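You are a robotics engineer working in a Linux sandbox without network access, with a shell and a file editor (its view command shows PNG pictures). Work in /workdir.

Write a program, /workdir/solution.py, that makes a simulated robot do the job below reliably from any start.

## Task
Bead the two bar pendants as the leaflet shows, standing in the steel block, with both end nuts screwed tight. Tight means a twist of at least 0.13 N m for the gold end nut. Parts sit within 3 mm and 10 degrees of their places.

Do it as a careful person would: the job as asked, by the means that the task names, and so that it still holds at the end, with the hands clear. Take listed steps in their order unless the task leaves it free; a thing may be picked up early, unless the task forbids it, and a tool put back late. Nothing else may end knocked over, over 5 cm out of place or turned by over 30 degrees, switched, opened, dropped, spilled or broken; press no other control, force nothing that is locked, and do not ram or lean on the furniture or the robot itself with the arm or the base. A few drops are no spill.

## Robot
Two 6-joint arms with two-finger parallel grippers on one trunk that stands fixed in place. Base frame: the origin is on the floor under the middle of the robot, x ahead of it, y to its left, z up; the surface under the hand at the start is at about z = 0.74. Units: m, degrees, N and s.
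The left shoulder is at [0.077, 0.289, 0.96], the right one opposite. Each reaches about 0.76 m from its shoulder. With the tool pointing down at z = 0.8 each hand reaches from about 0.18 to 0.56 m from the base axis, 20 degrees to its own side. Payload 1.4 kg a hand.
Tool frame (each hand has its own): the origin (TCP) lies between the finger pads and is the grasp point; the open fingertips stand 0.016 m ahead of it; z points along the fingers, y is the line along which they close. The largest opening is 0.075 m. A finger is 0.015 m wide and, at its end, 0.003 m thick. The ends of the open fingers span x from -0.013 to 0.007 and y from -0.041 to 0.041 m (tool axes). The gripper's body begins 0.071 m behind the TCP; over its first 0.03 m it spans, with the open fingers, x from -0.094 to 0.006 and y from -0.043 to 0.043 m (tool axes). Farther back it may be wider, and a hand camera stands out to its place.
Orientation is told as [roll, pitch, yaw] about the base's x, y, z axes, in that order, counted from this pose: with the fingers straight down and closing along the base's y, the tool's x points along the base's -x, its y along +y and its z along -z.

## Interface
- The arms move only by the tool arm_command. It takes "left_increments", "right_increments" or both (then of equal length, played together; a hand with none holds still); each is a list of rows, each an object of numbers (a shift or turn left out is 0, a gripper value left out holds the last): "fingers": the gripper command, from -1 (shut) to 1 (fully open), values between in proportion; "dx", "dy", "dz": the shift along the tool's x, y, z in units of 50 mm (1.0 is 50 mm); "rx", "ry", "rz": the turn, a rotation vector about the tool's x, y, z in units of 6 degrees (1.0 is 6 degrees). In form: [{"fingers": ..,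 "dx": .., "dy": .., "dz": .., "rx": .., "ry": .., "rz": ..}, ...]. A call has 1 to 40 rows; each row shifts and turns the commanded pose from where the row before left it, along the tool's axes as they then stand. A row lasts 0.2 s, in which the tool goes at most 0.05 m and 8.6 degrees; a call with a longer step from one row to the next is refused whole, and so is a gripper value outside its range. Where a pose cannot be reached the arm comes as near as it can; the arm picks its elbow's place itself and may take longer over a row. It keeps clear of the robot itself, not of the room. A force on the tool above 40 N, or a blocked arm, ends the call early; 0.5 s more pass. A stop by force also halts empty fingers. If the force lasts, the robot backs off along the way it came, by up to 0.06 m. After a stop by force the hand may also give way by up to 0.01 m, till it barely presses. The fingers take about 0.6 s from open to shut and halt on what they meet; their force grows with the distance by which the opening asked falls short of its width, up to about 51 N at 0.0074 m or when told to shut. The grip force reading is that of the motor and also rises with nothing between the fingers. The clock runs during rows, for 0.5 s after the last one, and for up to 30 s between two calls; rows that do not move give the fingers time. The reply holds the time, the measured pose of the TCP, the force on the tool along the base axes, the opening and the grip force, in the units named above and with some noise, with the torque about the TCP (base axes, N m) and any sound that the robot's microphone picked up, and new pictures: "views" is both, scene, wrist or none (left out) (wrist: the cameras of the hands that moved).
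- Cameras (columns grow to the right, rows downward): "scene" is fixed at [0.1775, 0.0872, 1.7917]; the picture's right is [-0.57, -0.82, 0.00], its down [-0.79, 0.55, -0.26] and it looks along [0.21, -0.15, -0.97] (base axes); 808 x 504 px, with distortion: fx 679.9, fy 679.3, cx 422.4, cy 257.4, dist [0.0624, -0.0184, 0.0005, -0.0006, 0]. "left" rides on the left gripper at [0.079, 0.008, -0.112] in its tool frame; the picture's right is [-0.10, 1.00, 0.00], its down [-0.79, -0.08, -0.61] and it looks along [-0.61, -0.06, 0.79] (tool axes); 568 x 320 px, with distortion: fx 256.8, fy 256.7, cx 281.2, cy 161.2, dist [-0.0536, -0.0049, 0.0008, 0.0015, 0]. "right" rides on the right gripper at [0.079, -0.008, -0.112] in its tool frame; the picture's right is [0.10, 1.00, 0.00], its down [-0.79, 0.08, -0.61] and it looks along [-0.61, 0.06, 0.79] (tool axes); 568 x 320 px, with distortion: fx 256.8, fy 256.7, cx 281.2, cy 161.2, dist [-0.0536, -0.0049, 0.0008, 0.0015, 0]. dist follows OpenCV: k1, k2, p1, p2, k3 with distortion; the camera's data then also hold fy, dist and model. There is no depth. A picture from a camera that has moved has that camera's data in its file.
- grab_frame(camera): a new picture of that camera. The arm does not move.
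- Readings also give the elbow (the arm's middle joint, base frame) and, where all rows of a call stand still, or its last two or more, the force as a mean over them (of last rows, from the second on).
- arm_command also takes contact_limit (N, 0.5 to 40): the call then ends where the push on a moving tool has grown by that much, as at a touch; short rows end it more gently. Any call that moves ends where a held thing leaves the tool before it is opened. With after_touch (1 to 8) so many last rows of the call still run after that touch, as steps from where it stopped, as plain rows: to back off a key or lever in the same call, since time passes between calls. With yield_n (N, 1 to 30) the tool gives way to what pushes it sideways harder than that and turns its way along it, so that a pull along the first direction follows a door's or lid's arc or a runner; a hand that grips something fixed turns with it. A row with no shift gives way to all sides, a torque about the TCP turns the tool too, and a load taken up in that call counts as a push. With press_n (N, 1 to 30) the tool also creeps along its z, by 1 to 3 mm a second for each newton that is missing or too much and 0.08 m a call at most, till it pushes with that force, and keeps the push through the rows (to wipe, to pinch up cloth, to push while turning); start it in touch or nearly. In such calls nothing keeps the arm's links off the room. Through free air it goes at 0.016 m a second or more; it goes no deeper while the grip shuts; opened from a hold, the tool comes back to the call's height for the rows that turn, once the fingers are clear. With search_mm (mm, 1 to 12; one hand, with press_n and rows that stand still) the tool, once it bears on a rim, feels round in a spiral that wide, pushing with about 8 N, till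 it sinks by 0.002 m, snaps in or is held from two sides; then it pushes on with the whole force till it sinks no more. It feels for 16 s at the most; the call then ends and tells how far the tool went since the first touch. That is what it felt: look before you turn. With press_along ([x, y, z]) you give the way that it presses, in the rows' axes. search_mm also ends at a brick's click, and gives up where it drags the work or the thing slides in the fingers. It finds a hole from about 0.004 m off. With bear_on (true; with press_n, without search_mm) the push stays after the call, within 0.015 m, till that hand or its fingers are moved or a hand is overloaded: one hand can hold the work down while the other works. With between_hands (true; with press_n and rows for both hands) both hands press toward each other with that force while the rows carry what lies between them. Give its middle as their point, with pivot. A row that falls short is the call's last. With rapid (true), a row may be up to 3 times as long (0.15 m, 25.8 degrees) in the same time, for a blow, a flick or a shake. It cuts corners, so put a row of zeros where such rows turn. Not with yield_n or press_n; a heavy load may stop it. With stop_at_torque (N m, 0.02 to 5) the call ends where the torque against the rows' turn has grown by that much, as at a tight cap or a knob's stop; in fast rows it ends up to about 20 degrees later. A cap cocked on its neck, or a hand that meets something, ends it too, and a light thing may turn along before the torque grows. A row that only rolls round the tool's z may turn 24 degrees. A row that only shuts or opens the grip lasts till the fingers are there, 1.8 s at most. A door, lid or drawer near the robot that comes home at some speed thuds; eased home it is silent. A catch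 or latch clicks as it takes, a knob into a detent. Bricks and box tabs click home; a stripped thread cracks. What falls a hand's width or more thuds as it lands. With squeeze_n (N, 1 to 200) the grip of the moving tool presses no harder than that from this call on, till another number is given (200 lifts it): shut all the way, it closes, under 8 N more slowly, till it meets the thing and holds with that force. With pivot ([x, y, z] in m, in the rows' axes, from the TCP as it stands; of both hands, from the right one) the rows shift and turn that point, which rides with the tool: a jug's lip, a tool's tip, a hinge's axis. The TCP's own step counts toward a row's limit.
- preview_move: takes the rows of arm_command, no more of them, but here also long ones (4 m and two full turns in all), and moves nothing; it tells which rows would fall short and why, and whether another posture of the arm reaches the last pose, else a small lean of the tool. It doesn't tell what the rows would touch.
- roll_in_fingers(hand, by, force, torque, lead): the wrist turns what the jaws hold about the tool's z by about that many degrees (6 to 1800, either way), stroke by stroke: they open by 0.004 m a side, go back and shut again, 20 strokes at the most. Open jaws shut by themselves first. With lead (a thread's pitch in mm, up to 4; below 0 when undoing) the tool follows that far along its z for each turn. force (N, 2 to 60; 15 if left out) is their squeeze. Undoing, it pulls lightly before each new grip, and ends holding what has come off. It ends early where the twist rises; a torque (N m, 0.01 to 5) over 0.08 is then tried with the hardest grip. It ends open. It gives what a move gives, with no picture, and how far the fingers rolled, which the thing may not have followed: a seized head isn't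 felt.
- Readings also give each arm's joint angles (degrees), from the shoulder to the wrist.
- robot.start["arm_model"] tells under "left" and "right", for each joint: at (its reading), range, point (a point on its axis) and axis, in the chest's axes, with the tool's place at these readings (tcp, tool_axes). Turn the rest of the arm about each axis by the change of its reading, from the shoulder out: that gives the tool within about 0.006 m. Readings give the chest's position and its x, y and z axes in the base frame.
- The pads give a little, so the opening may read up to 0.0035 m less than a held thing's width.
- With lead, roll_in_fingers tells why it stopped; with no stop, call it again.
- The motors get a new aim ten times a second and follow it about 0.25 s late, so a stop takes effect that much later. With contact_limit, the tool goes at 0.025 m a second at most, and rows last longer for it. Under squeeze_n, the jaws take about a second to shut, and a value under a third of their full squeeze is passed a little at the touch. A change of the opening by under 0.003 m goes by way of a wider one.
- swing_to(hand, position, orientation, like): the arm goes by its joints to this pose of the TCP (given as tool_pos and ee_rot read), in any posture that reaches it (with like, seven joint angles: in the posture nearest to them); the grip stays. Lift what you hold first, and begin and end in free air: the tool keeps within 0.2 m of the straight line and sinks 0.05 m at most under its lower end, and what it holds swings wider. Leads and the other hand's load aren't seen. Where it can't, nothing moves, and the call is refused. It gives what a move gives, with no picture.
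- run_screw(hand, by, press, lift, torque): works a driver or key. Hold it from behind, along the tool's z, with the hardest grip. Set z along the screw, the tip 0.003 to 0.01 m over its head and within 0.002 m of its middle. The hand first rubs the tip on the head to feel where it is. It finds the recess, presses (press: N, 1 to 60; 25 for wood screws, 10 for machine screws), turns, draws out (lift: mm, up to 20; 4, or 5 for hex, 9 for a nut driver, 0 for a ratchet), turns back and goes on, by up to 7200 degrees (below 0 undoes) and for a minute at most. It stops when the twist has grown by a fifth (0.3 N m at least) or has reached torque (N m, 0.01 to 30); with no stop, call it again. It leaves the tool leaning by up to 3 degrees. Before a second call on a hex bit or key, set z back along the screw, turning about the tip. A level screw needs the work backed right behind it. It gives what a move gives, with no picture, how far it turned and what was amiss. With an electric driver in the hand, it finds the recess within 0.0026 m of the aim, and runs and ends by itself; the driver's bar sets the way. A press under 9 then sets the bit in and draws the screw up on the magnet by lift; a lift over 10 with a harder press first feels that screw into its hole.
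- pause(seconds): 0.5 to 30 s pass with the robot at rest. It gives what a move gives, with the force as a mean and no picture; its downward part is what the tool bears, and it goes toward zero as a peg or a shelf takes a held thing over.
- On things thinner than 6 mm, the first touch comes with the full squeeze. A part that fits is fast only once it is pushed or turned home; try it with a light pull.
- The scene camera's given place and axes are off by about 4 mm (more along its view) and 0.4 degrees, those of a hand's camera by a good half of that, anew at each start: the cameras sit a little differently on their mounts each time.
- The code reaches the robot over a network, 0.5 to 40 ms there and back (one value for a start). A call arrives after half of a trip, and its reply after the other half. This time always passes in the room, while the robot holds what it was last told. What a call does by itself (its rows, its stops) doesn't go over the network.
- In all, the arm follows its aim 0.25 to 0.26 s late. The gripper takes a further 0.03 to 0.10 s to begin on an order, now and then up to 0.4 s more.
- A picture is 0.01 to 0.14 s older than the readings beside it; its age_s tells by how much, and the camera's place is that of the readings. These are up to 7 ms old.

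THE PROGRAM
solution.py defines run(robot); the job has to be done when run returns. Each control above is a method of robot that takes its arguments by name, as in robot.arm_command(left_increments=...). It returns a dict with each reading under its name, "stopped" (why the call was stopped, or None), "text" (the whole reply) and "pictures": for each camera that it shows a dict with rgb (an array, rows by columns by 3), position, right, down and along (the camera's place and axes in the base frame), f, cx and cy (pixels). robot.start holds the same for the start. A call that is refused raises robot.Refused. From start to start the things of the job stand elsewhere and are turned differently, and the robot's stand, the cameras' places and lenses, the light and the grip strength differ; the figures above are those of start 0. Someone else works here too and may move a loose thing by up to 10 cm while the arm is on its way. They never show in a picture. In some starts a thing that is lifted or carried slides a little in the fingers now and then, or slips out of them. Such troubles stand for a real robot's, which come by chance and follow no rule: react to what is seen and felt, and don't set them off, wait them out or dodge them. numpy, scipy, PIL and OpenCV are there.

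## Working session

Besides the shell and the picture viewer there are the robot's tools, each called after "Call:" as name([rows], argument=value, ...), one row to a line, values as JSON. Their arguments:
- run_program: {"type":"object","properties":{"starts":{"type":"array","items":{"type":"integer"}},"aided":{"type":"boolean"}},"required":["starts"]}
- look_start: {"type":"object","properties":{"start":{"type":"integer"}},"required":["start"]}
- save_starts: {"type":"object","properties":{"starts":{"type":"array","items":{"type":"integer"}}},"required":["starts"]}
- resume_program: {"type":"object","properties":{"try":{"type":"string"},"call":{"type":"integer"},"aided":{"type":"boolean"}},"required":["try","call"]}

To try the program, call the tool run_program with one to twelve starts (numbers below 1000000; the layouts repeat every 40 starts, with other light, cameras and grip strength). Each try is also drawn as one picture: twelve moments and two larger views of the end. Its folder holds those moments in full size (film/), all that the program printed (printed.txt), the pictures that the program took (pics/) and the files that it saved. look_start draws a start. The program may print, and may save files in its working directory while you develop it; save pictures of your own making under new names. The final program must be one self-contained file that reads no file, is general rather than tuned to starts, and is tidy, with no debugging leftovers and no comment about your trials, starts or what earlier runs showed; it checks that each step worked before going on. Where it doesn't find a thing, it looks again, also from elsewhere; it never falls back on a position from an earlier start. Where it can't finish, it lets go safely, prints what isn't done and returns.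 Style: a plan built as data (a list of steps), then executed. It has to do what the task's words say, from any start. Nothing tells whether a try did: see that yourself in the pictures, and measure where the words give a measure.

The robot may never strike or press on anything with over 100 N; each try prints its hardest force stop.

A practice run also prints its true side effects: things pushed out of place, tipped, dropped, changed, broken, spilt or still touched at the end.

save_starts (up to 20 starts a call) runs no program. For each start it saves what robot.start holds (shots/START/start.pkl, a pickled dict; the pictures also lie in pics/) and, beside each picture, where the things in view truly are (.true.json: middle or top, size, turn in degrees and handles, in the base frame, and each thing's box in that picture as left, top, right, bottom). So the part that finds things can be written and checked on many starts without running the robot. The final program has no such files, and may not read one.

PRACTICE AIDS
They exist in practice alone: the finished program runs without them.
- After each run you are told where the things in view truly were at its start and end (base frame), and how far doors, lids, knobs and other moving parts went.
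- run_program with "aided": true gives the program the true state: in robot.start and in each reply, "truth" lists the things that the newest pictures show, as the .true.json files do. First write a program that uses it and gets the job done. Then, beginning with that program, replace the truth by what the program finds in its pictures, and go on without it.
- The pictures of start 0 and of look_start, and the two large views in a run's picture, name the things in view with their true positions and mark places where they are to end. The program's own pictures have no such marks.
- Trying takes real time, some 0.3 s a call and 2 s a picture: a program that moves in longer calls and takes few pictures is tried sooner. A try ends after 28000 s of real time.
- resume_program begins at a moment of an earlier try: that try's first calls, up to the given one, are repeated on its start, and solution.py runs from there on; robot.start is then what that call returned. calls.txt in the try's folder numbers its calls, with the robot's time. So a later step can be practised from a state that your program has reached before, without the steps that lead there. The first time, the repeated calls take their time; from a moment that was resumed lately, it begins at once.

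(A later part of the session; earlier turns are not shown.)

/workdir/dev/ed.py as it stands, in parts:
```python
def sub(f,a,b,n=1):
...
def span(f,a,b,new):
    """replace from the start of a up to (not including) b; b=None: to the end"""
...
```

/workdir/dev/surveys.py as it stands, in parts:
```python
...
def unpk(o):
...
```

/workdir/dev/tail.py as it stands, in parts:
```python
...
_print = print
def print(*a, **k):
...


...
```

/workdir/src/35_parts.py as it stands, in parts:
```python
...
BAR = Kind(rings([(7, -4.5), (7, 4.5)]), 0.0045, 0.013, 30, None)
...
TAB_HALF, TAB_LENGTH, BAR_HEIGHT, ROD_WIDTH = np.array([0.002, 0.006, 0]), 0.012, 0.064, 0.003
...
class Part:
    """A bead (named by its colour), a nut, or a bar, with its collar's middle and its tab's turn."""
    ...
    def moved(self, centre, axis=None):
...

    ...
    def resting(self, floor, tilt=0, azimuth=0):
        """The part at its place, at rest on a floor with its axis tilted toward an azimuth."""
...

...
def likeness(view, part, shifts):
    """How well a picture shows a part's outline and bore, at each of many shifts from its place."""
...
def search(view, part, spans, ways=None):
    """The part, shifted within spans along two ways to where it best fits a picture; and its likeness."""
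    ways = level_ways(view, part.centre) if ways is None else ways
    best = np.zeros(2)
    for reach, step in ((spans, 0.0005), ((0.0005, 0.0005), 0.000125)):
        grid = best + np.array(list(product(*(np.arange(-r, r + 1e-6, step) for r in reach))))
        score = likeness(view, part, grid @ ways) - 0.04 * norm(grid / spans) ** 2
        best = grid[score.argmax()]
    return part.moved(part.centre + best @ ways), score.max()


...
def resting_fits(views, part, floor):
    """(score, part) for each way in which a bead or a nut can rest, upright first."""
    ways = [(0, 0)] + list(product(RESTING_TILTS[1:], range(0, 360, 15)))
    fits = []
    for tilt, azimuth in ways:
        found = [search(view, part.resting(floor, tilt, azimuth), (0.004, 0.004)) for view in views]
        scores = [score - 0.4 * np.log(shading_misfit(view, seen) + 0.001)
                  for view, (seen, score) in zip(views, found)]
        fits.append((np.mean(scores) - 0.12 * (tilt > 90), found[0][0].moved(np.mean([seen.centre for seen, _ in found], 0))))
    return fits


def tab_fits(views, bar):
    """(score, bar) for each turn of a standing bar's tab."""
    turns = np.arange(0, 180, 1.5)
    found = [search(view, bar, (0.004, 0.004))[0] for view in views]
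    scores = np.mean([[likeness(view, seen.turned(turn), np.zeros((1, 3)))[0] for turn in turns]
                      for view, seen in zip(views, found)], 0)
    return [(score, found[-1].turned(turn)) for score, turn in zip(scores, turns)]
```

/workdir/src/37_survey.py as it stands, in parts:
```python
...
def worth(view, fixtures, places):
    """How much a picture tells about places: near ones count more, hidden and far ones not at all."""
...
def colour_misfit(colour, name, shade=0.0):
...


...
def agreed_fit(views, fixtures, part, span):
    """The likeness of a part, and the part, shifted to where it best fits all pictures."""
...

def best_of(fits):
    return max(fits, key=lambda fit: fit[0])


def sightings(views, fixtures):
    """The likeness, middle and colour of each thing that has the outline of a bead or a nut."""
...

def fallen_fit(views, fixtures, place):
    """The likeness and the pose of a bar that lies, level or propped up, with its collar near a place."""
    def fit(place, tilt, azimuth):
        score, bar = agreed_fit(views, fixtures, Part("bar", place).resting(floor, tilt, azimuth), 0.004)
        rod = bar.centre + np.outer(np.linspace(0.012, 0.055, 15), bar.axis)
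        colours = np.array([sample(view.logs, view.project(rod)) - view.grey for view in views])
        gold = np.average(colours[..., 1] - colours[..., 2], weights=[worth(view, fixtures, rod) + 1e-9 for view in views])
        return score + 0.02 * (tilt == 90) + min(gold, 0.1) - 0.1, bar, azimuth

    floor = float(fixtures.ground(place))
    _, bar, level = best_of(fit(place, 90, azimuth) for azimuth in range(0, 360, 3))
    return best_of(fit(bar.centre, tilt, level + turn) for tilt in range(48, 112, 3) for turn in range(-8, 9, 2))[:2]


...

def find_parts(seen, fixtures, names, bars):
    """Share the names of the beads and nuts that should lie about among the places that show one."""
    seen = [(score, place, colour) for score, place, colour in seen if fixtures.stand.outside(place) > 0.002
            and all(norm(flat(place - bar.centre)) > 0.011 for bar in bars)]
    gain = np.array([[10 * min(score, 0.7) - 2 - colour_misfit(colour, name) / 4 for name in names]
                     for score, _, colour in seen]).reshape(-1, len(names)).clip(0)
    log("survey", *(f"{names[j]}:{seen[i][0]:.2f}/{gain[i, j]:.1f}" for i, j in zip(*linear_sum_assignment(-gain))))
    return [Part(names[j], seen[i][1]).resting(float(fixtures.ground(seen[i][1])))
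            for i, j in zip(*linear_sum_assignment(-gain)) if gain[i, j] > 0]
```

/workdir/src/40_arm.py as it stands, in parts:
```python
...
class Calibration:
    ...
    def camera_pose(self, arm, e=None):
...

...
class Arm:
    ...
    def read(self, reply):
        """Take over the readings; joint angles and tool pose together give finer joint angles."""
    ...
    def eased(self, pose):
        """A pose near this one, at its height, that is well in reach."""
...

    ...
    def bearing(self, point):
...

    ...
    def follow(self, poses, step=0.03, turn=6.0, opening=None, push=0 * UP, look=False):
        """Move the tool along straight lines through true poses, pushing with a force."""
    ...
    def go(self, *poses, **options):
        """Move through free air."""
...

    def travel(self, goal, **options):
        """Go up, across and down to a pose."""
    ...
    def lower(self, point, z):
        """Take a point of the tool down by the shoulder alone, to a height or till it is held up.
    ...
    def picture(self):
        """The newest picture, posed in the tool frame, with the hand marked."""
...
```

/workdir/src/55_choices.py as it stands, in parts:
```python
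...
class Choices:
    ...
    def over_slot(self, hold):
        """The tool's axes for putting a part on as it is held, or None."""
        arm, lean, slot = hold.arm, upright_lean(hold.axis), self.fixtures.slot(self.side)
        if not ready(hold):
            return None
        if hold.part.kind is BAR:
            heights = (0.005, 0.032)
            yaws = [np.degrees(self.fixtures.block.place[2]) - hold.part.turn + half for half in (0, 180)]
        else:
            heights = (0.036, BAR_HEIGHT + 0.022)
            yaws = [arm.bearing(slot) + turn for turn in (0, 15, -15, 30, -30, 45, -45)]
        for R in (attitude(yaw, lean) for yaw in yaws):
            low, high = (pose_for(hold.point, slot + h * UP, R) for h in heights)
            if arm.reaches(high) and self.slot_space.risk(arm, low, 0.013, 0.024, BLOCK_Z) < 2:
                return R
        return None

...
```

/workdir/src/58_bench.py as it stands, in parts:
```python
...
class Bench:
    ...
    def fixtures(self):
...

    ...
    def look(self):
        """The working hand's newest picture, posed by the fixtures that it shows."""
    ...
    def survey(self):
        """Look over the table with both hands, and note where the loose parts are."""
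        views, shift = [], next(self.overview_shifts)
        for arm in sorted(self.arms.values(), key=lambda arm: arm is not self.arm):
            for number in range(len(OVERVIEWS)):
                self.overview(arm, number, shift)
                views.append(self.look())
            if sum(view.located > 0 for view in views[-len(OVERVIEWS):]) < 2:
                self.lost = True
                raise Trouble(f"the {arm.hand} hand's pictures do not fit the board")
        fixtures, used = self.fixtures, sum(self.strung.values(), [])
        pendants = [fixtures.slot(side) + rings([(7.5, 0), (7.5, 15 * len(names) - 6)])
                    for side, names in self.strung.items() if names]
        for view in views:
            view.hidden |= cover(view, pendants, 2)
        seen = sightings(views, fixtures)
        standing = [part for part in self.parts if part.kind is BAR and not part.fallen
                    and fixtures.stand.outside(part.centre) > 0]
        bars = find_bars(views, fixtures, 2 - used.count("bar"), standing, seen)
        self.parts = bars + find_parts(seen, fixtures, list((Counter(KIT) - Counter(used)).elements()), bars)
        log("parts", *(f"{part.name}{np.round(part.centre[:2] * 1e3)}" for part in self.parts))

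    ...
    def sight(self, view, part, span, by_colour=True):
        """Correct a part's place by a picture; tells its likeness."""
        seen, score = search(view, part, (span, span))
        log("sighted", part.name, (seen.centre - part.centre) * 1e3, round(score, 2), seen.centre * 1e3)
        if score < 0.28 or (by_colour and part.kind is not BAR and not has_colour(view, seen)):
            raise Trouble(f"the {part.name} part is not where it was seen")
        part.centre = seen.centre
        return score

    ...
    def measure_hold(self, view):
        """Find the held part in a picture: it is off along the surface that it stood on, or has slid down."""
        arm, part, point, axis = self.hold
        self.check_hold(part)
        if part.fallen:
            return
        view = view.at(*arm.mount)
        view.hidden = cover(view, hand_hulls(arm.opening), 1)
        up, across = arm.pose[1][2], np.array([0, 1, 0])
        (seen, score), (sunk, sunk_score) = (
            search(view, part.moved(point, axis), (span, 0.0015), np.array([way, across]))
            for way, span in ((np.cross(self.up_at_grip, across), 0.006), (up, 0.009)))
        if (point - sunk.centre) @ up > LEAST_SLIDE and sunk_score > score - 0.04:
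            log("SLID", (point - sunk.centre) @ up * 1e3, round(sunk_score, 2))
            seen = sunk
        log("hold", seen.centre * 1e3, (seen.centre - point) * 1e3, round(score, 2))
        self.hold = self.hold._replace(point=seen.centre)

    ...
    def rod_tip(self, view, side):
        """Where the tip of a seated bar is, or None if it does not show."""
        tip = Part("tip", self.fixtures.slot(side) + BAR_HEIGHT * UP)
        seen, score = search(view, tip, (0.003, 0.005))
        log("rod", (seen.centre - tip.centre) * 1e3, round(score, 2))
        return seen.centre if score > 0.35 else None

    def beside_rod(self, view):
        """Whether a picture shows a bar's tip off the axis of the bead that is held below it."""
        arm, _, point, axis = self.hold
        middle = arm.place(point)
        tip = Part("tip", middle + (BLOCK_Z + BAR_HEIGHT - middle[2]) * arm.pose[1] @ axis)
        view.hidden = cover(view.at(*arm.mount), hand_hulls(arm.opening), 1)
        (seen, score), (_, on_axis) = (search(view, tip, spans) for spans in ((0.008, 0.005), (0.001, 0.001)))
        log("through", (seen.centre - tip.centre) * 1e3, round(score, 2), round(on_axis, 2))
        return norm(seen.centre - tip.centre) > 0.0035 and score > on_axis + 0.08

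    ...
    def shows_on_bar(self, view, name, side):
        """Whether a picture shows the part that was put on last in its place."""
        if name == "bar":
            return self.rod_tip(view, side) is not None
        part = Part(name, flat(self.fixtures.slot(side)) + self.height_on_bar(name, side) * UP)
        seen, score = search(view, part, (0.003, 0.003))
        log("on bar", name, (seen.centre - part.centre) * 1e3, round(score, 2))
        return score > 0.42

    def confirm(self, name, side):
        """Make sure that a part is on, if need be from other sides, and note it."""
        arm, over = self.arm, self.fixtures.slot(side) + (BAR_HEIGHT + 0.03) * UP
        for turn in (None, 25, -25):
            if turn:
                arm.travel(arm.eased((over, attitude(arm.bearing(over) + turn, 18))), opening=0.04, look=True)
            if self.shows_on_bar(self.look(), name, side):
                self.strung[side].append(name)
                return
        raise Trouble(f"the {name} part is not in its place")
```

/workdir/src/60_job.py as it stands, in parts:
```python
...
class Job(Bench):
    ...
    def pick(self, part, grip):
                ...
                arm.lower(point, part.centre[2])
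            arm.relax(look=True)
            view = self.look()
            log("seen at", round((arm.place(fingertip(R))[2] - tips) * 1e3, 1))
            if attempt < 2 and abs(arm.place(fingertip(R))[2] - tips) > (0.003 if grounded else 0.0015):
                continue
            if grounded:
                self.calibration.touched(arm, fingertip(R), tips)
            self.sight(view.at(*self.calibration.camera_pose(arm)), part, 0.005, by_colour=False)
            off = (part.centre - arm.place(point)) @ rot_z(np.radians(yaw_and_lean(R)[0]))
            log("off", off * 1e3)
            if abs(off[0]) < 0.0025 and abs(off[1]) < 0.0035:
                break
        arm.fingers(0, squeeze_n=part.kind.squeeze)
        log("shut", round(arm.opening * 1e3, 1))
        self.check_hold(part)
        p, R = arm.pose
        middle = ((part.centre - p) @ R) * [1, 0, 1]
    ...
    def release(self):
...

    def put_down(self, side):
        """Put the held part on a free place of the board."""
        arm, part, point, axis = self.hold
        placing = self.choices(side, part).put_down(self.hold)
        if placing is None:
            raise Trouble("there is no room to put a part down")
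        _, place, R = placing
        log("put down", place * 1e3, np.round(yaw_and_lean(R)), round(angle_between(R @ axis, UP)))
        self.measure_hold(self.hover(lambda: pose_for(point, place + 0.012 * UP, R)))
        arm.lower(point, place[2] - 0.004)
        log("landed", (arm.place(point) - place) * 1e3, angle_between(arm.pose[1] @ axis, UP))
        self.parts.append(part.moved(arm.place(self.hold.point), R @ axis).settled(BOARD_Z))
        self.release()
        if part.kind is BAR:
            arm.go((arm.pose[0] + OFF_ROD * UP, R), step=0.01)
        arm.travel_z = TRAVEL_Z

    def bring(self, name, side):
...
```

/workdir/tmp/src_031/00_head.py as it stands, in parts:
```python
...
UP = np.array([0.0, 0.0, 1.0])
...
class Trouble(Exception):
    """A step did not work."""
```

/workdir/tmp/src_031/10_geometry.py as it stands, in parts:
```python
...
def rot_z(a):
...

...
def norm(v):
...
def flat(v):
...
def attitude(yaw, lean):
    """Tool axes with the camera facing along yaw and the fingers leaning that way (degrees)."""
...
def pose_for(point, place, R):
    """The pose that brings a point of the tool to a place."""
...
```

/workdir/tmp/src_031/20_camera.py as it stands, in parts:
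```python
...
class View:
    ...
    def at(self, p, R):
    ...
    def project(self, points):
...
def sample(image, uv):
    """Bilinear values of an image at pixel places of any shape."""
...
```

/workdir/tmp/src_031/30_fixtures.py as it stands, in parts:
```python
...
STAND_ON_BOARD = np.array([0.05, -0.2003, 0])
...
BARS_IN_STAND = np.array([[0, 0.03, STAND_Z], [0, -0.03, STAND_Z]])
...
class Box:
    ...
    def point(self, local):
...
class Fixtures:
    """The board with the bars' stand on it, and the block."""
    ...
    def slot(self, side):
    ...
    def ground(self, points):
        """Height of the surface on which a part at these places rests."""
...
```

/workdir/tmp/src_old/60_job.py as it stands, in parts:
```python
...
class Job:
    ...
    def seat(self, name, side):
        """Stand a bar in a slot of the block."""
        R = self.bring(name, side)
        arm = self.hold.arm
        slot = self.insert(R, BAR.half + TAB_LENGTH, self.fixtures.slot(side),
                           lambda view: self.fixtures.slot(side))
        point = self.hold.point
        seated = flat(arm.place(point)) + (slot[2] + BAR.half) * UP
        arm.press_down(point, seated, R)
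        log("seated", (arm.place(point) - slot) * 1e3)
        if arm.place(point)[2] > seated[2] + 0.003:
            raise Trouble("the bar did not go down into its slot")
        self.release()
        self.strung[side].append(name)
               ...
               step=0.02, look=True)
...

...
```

View /workdir/tmp/a.png

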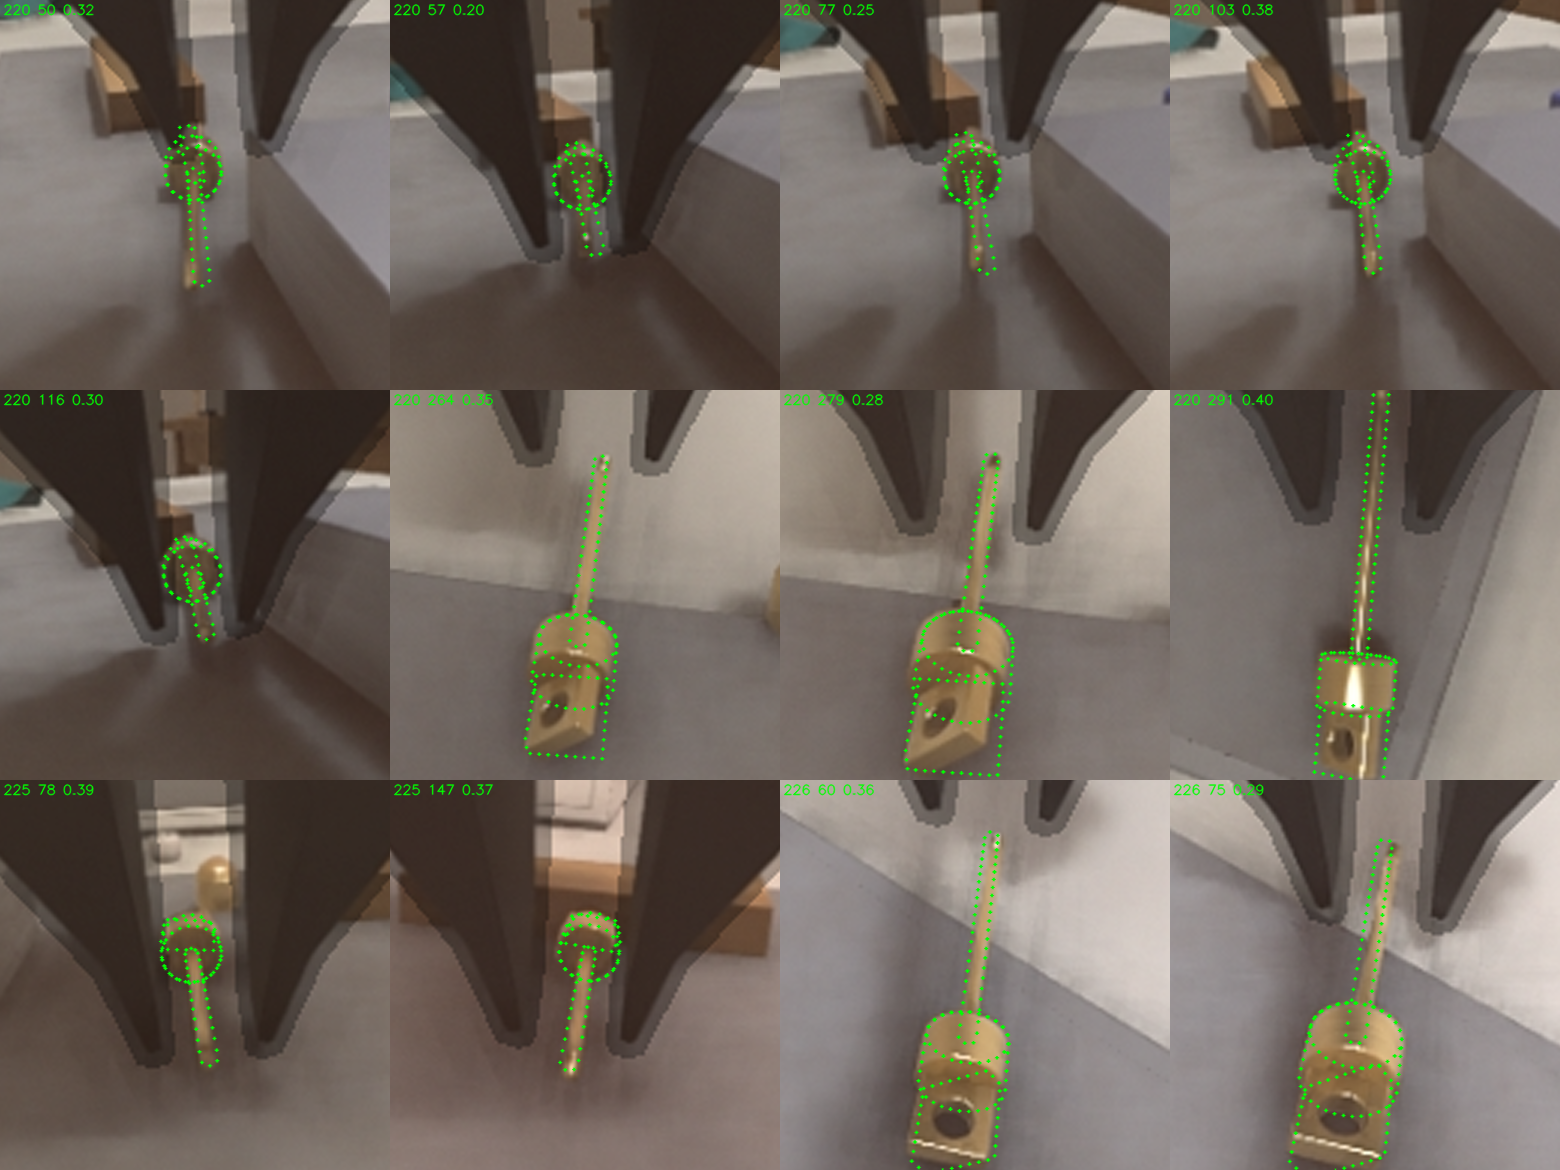

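```bash
cd /workdir && cat > tmp/ed1.py <<'E'
exec(open('/workdir/dev/ed.py').read())
f='src/35_parts.py'
sub(f,'''"""The part, shifted within spans along two ways to where it best fits a picture; and its likeness."""''','''"""The likeness of a part, and the part, shifted along two ways to where it best fits a picture."""''')
sub(f,"    return part.moved(part.centre + best @ ways), score.max()\n",'''    return score.max(), part.moved(part.centre + best @ ways)


def best_of(fits):
    return max(fits, key=lambda fit: fit[0])
''')
sub(f,"for view, (seen, score) in zip(views, found)]","for view, (score, seen) in zip(views, found)]")
sub(f,"        fits.append((np.mean(scores) - 0.12 * (tilt > 90), found[0][0].moved(np.mean([seen.centre for seen, _ in found], 0))))",
"""        middle = np.mean([seen.centre for _, seen in found], 0)
        fits.append((np.mean(scores) - 0.12 * (tilt > 90), found[0][1].moved(middle)))""")
sub(f,"search(view, bar, (0.004, 0.004))[0] for","search(view, bar, (0.004, 0.004))[1] for")
f='src/37_survey.py'
sub(f,'''def best_of(fits):
    return max(fits, key=lambda fit: fit[0])


''','')
span(f,"def fallen_fit(","def find_parts",'''def loose_bar_fit(views, fixtures, place):
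    """The likeness and the pose of a bar near a place: standing, lying level or propped up."""
    def fit(place, tilt, azimuth, span=0.004):
        score, bar = agreed_fit(views, fixtures, Part("bar", place).resting(floor, tilt, azimuth), span)
        rod = bar.centre + np.outer(np.linspace(0.012, 0.055, 15), bar.axis)
        colours = np.array([sample(view.logs, view.project(rod)) - view.grey for view in views])
        weights = [worth(view, fixtures, rod) + 1e-9 for view in views]
        gold = np.average(colours[..., 1] - colours[..., 2], weights=weights)
        return score + 0.02 * (tilt % 90 == 0) + min(gold, 0.1), bar, azimuth

    floor = float(fixtures.ground(place))
    _, bar, level = best_of(fit(place, 90, azimuth) for azimuth in range(0, 360, 3))
    lying = [fit(bar.centre, tilt, level + turn) for tilt in range(48, 112, 3) for turn in range(-8, 9, 2)]
    return best_of(lying + [fit(place, 0, 0, 0.016)])[:2]


def find_bars(views, fixtures, count, seen):
    """The bars that the stand holds; one that is missing is sought wherever something golden was seen."""
    turn = np.degrees(fixtures.board.place[2])
    bars = [Part("bar", place + BAR.half * UP, UP, turn, inspected=True)
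            for place in fixtures.board.point(STAND_ON_BOARD + BARS_IN_STAND)]
    fits = sorted(((agreed_fit(views, fixtures, bar, 0.003)[0], bar) for bar in bars), key=lambda fit: -fit[0])
    log("bars", *(f"{score:.2f}" for score, bar in fits))
    bars = [bar for score, bar in fits[:count] if score > 0.21]
    if len(bars) < count:
        golden = [place for _, place, colour in seen if colour_misfit(colour, "nut") < 5]
        loose = [loose_bar_fit(views, fixtures, place) for place in golden]
        loose = [(score - 0.1, bar) for score, bar in loose
                 if all(norm(flat(bar.centre - other.centre)) > 0.012 for other in bars)]
        log("fallen", *(f"{score:.2f}@{bar.tilt:.0f}" for score, bar in loose))
        bars.append(best_of(fits[len(bars):] + loose)[1])
    return bars


''')
f='src/58_bench.py'
span(f,"        standing = [part for part","        self.parts = bars +",'''        bars = find_bars(views, fixtures, 2 - used.count("bar"), seen)
''')
sub(f,"        seen, score = search(view, part, (span, span))\n",'''        turns = np.radians(np.arange(-3, 4) if part.fallen else [0])
        score, seen = best_of(search(view, part.moved(part.centre, rot_z(turn) @ part.axis), (span, span))
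                              for turn in turns)
''')
sub(f,"if score < 0.28 or","if score < 0.26 or")
sub(f,"        part.centre = seen.centre\n","        part.centre, part.axis = seen.centre, seen.axis\n")
sub(f,"(seen, score), (sunk, sunk_score) = (","(score, seen), (sunk_score, sunk) = (")
sub(f,"seen, score = search(view, tip,","score, seen = search(view, tip,")
sub(f,"(seen, score), (_, on_axis) =","(score, seen), (on_axis, _) =")
sub(f,"seen, score = search(view, part, (0.003","score, seen = search(view, part, (0.003")
span(f,"    def confirm(",None,'''    def confirm(self, name, side):
        """Make sure that a part is on, if need be from other sides, and note it."""
        arm, over = self.arm, self.fixtures.slot(side) + (BAR_HEIGHT + 0.03) * UP
        for turn in (None, 0, 25, -25):
            if turn is not None:
                with suppress(Trouble):
                    arm.travel(arm.eased((over, attitude(arm.bearing(over) + turn, 18))), opening=0.04, look=True)
            if self.shows_on_bar(self.look(), name, side):
                self.strung[side].append(name)
                return
        raise Trouble(f"the {name} part is not in its place")
''')
f='src/55_choices.py'
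sub(f,"heights = (0.005, 0.032)","heights = (0.005, BAR_HEIGHT + 0.012)")
f='src/60_job.py'
sub(f,'''            self.sight(view.at(*self.calibration.camera_pose(arm)), part, 0.005, by_colour=False)
''','''            if not part.fallen:
                self.sight(view.at(*self.calibration.camera_pose(arm)), part, 0.005, by_colour=False)
''')
sub(f,'''        arm.lower(point, place[2] - 0.004)
''','''        point = self.hold.point
        arm.go(pose_for(point, place + 0.004 * UP, R), step=0.004)
        arm.lower(point, place[2] - 0.004)
''')
sub(f,"part.moved(arm.place(self.hold.point), R @ axis).settled","part.moved(arm.place(point), R @ axis).settled")
sub(f,'''        self.release()
        arm.go(pose_for(point, seated + 0.03 * UP, R), pose_for(point, seated + 0.075 * UP, R),
               step=0.02, look=True)
        self.confirm(name, side)
''','''        self.leave_on(name, side, pose_for(point, seated + 0.075 * UP, R))
''')
sub(f,'''        self.release()
        arm.go(pose_for(point, tip + 0.012 * UP, R), step=0.012, look=True)
        self.confirm(name, side)
''','''        self.leave_on(name, side, pose_for(point, tip + 0.012 * UP, R))
''')
sub(f,'''        self.release()
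        arm.go(pose_for(point, tip + 0.022 * UP, R), step=0.012, look=True)
        self.confirm(name, side)
''','''        self.leave_on(name, side, pose_for(point, tip + 0.022 * UP, R))
''')
sub(f,'''    def put_down(self, side):''','''    def leave_on(self, name, side, above):
        """Let go of a part that has been put on, rise to a pose, and check it."""
        self.release()
        self.arm.follow([above], step=0.013, look=True)
        self.confirm(name, side)

    def put_down(self, side):''')
E
python3 tmp/ed1.py; grep -n "search(" src/* | cut -c1-140; cat > tmp/t2.py <<'E'
exec(open('/workdir/dev/surveys.py').read().split("def collect")[0])
def log(*a): _print('   ',*a,end='')
D=pickle.load(open('tmp/'+sys.argv[1],'rb'))
for o in D:
    if o['kind']=='survey' and o['call']>30 and (o['run']!='226' or o['call']<170):
        F=Fixtures(o['board'],o['block']); vs=[unpk(v) for v in o['views']]; seen=sightings(vs,F)
        b=find_bars(vs,F,o['count'],seen)[-1]; print('\n',o['run'],o['call'],b.centre*1e3,b.axis)
E
(timeout 570 python3 tmp/t2.py fA.pkl > tmp/o0.txt 2>&1 & timeout 570 python3 tmp/t2.py fB.pkl > tmp/o1.txt 2>&1; wait); cat tmp/o0.txt tmp/o1.txt
```

```text
src/35_parts.py:148:def search(view, part, spans, ways=None):
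src/35_parts.py:180:        found = [search(view, part.resting(floor, tilt, azimuth), (0.004, 0.004)) for view in views]
src/35_parts.py:191:    found = [search(view, bar, (0.004, 0.004))[1] for view in views]
src/58_bench.py:150:        score, seen = best_of(search(view, part.moved(part.centre, rot_z(turn) @ part.axis), (span, span))
src/58_bench.py:215:            search(view, part.moved(point, axis), (span, 0.0015), np.array([way, across]))
src/58_bench.py:232:        score, seen = search(view, tip, (0.003, 0.005))
src/58_bench.py:242:        (score, seen), (on_axis, _) = (search(view, tip, spans) for spans in ((0.008, 0.005), (0.001, 0.001)))
src/58_bench.py:257:        score, seen = search(view, part, (0.003, 0.003))
    bars 0.33 0.12    fallen 0.18@90 0.14@90 0.34@90 0.15@81 0.17@90 0.16@90
 220 49 [415.45 -47.52 757.  ] [0.16 0.99 0.  ]
    bars 0.33 0.08    fallen 0.16@90 0.19@0 0.32@90 0.21@96 0.22@0 0.19@102
 220 74 [416.45 -48.02 757.  ] [0.16 0.99 0.  ]
    bars 0.35 0.12    fallen 0.19@90 0.22@0 0.34@90 0.18@81 0.19@108 0.19@105
 220 100 [415.17 -45.14 757.  ] [0.19 0.98 0.  ]
    bars 0.14 0.09    fallen 0.16@90 0.16@0 0.42@90 0.12@0 0.22@108 0.21@90 0.19@96 0.19@90 0.17@105
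 220 216 [418.67 -64.64 757.  ] [1. 0. 0.]
    bars 0.14 0.12    fallen 0.18@90 0.14@90 0.29@90 0.18@81 0.18@99 0.19@90 0.20@90
 220 263 [445.67 -55.14 756.99] [1.   0.05 0.  ]
    bars 0.34 0.10    fallen 0.13@90 0.20@90 0.42@90 0.17@102 0.17@96 0.17@90
 225 62 [ 431.29 -103.7   756.99] [-0.99 -0.1   0.  ]
    bars 0.11 0.07    fallen 0.10@90 0.15@90 0.46@90 0.20@105 0.19@99 0.21@90 0.22@90
 225 140 [ 446.72 -198.52  756.99] [-0.99 -0.1   0.  ]
    bars 0.34 0.14    fallen 0.19@0 0.17@0 0.48@0 0.20@81 0.18@90
 222 44 [ 370.19 -237.56  766.5 ] [0. 0. 1.]
    bars 0.41 0.07    fallen 0.19@0 0.16@90 0.41@0 0.23@93 0.18@90 0.24@0 0.22@81
 222 63 [ 370.19 -237.06  766.5 ] [0. 0. 1.]
    bars 0.36 0.11    fallen 0.16@0 0.13@75 0.41@0 0.20@96 0.18@90 0.20@96
 222 88 [ 370.11 -236.55  766.5 ] [0. 0. 1.]
    bars 0.35 0.09    fallen 0.17@0 0.16@78 0.42@0 0.18@108 0.17@90 0.22@102 0.18@90
 222 104 [ 370.61 -237.05  766.5 ] [0. 0. 1.]
    bars 0.35 0.13    fallen 0.19@0 0.17@90 0.48@0 0.20@84 0.17@90 0.17@90
 222 122 [ 370.11 -237.05  766.5 ] [0. 0. 1.]
    bars 0.33 0.09    fallen 0.12@90 0.06@0 0.38@90 0.19@90 0.19@90 0.18@90
 226 57 [ 497.26 -137.67  756.99] [0.84 0.54 0.  ]
    bars 0.39 0.07    fallen 0.27@0 0.08@0 0.15@90 0.10@102 0.20@90 0.18@99 0.19@0 0.21@102
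 226 169 [425.36  27.83 792.5 ] [0. 0. 1.]
```

```bash
cd /workdir; ls; wc -l src/*; ls dev tmp | head -100; ls runs
```

```text
dev
exp
pics
runs
shots
solution.py
src
start0
tmp
    17 src/00_head.py
   137 src/10_geometry.py
   190 src/20_camera.py
   200 src/30_fixtures.py
   194 src/35_parts.py
   150 src/37_survey.py
   433 src/40_arm.py
    97 src/50_space.py
   216 src/55_choices.py
   271 src/58_bench.py
   277 src/60_job.py
    44 src/90_plan.py
  2226 total
dev:
bias.py
build.py
downs.py
ds.py
ed.py
fallen.py
fits.py
holds.py
insp.py
layouts.pkl
lg.sh
lib.py
nuts.py
plan.py
poses.py
strip.py
sum.py
surveys.py
sv.py
svl.py
tail.py
tr.py

tmp:
a.png
an.py
an2.py
ard.py
ard2.py
b.png
ba.py
bars0.pkl
bars1.pkl
c.py
cases.pkl
cases2.pkl
det.py
det2.py
det3.py
det4.py
det5.py
ds.py
e.py
e1.py
ed1.py
fA.pkl
fB.pkl
h.py
h2.py
i1.txt
i2.txt
insp_028_start140.pkl
insp_028_start145.pkl
insp_028_start157.pkl
insp_029_start121.pkl
insp_029_start122.pkl
insp_029_start125.pkl
insp_029_start133.pkl
insp_029_start134.pkl
insp_029_start140.pkl
insp_029_start145.pkl
insp_029_start167.pkl
insp_029_start171.pkl
insp_029_start178.pkl
lags.pkl
m0.png
m12.png
m18.png
m6.png
mont.py
o0.txt
o1.txt
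onrod.pkl
p1.txt
p2.txt
plan_all.txt
plan_new.txt
q.py
q2.py
q3.py
rows.pkl
rows2.pkl
s176.pkl
sA.pkl
sB.pkl
src_027
src_028
src_029
src_030
src_031
src_old
stack.pkl
t.py
t2.py
t3.py
t4.py
t5.py
tab.py
002_start1
004_start0
005_start0
005_start2
005_start5
006_start0
007_start2
008_start2
009_start2
010_start2
011_start2
012_start2
013_start2
014_start0
014_start1
014_start2
014_start3
015_start16
015_start18
015_start20
015_start27
015_start31
015_start37
016_start40
016_start41
016_start42
016_start44
016_start46
016_start53
017_start40
018_start40
019_start40
019_start44
020_start41
020_start43
020_start59
021_start41
021_start42
022_start41
023_start42
023_start44
023_start46
023_start53
024_start42
024_start44
024_start46
025_start42
025_start46
025_start62
026_start100
026_start103
026_start105
026_start107
026_start108
026_start111
026_start117
026_start87
026_start91
026_start94
026_start95
026_start96
027_start87
027_start96
028_start121
028_start122
028_start124
028_start125
028_start127
028_start131
028_start133
028_start134
028_start136
028_start140
028_start145
028_start157
029_start121
029_start122
029_start124
029_start125
029_start133
029_start134
029_start136
029_start140
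029_start145
029_start167
029_start171
029_start178
030_start176
030_start180
030_start182
030_start187
030_start188
030_start191
030_start197
030_start201
030_start211
030_start213
030_start214
030_start215
031_start176
031_start182
031_start197
031_start213
032_start220
032_start222
032_start225
032_start226
```

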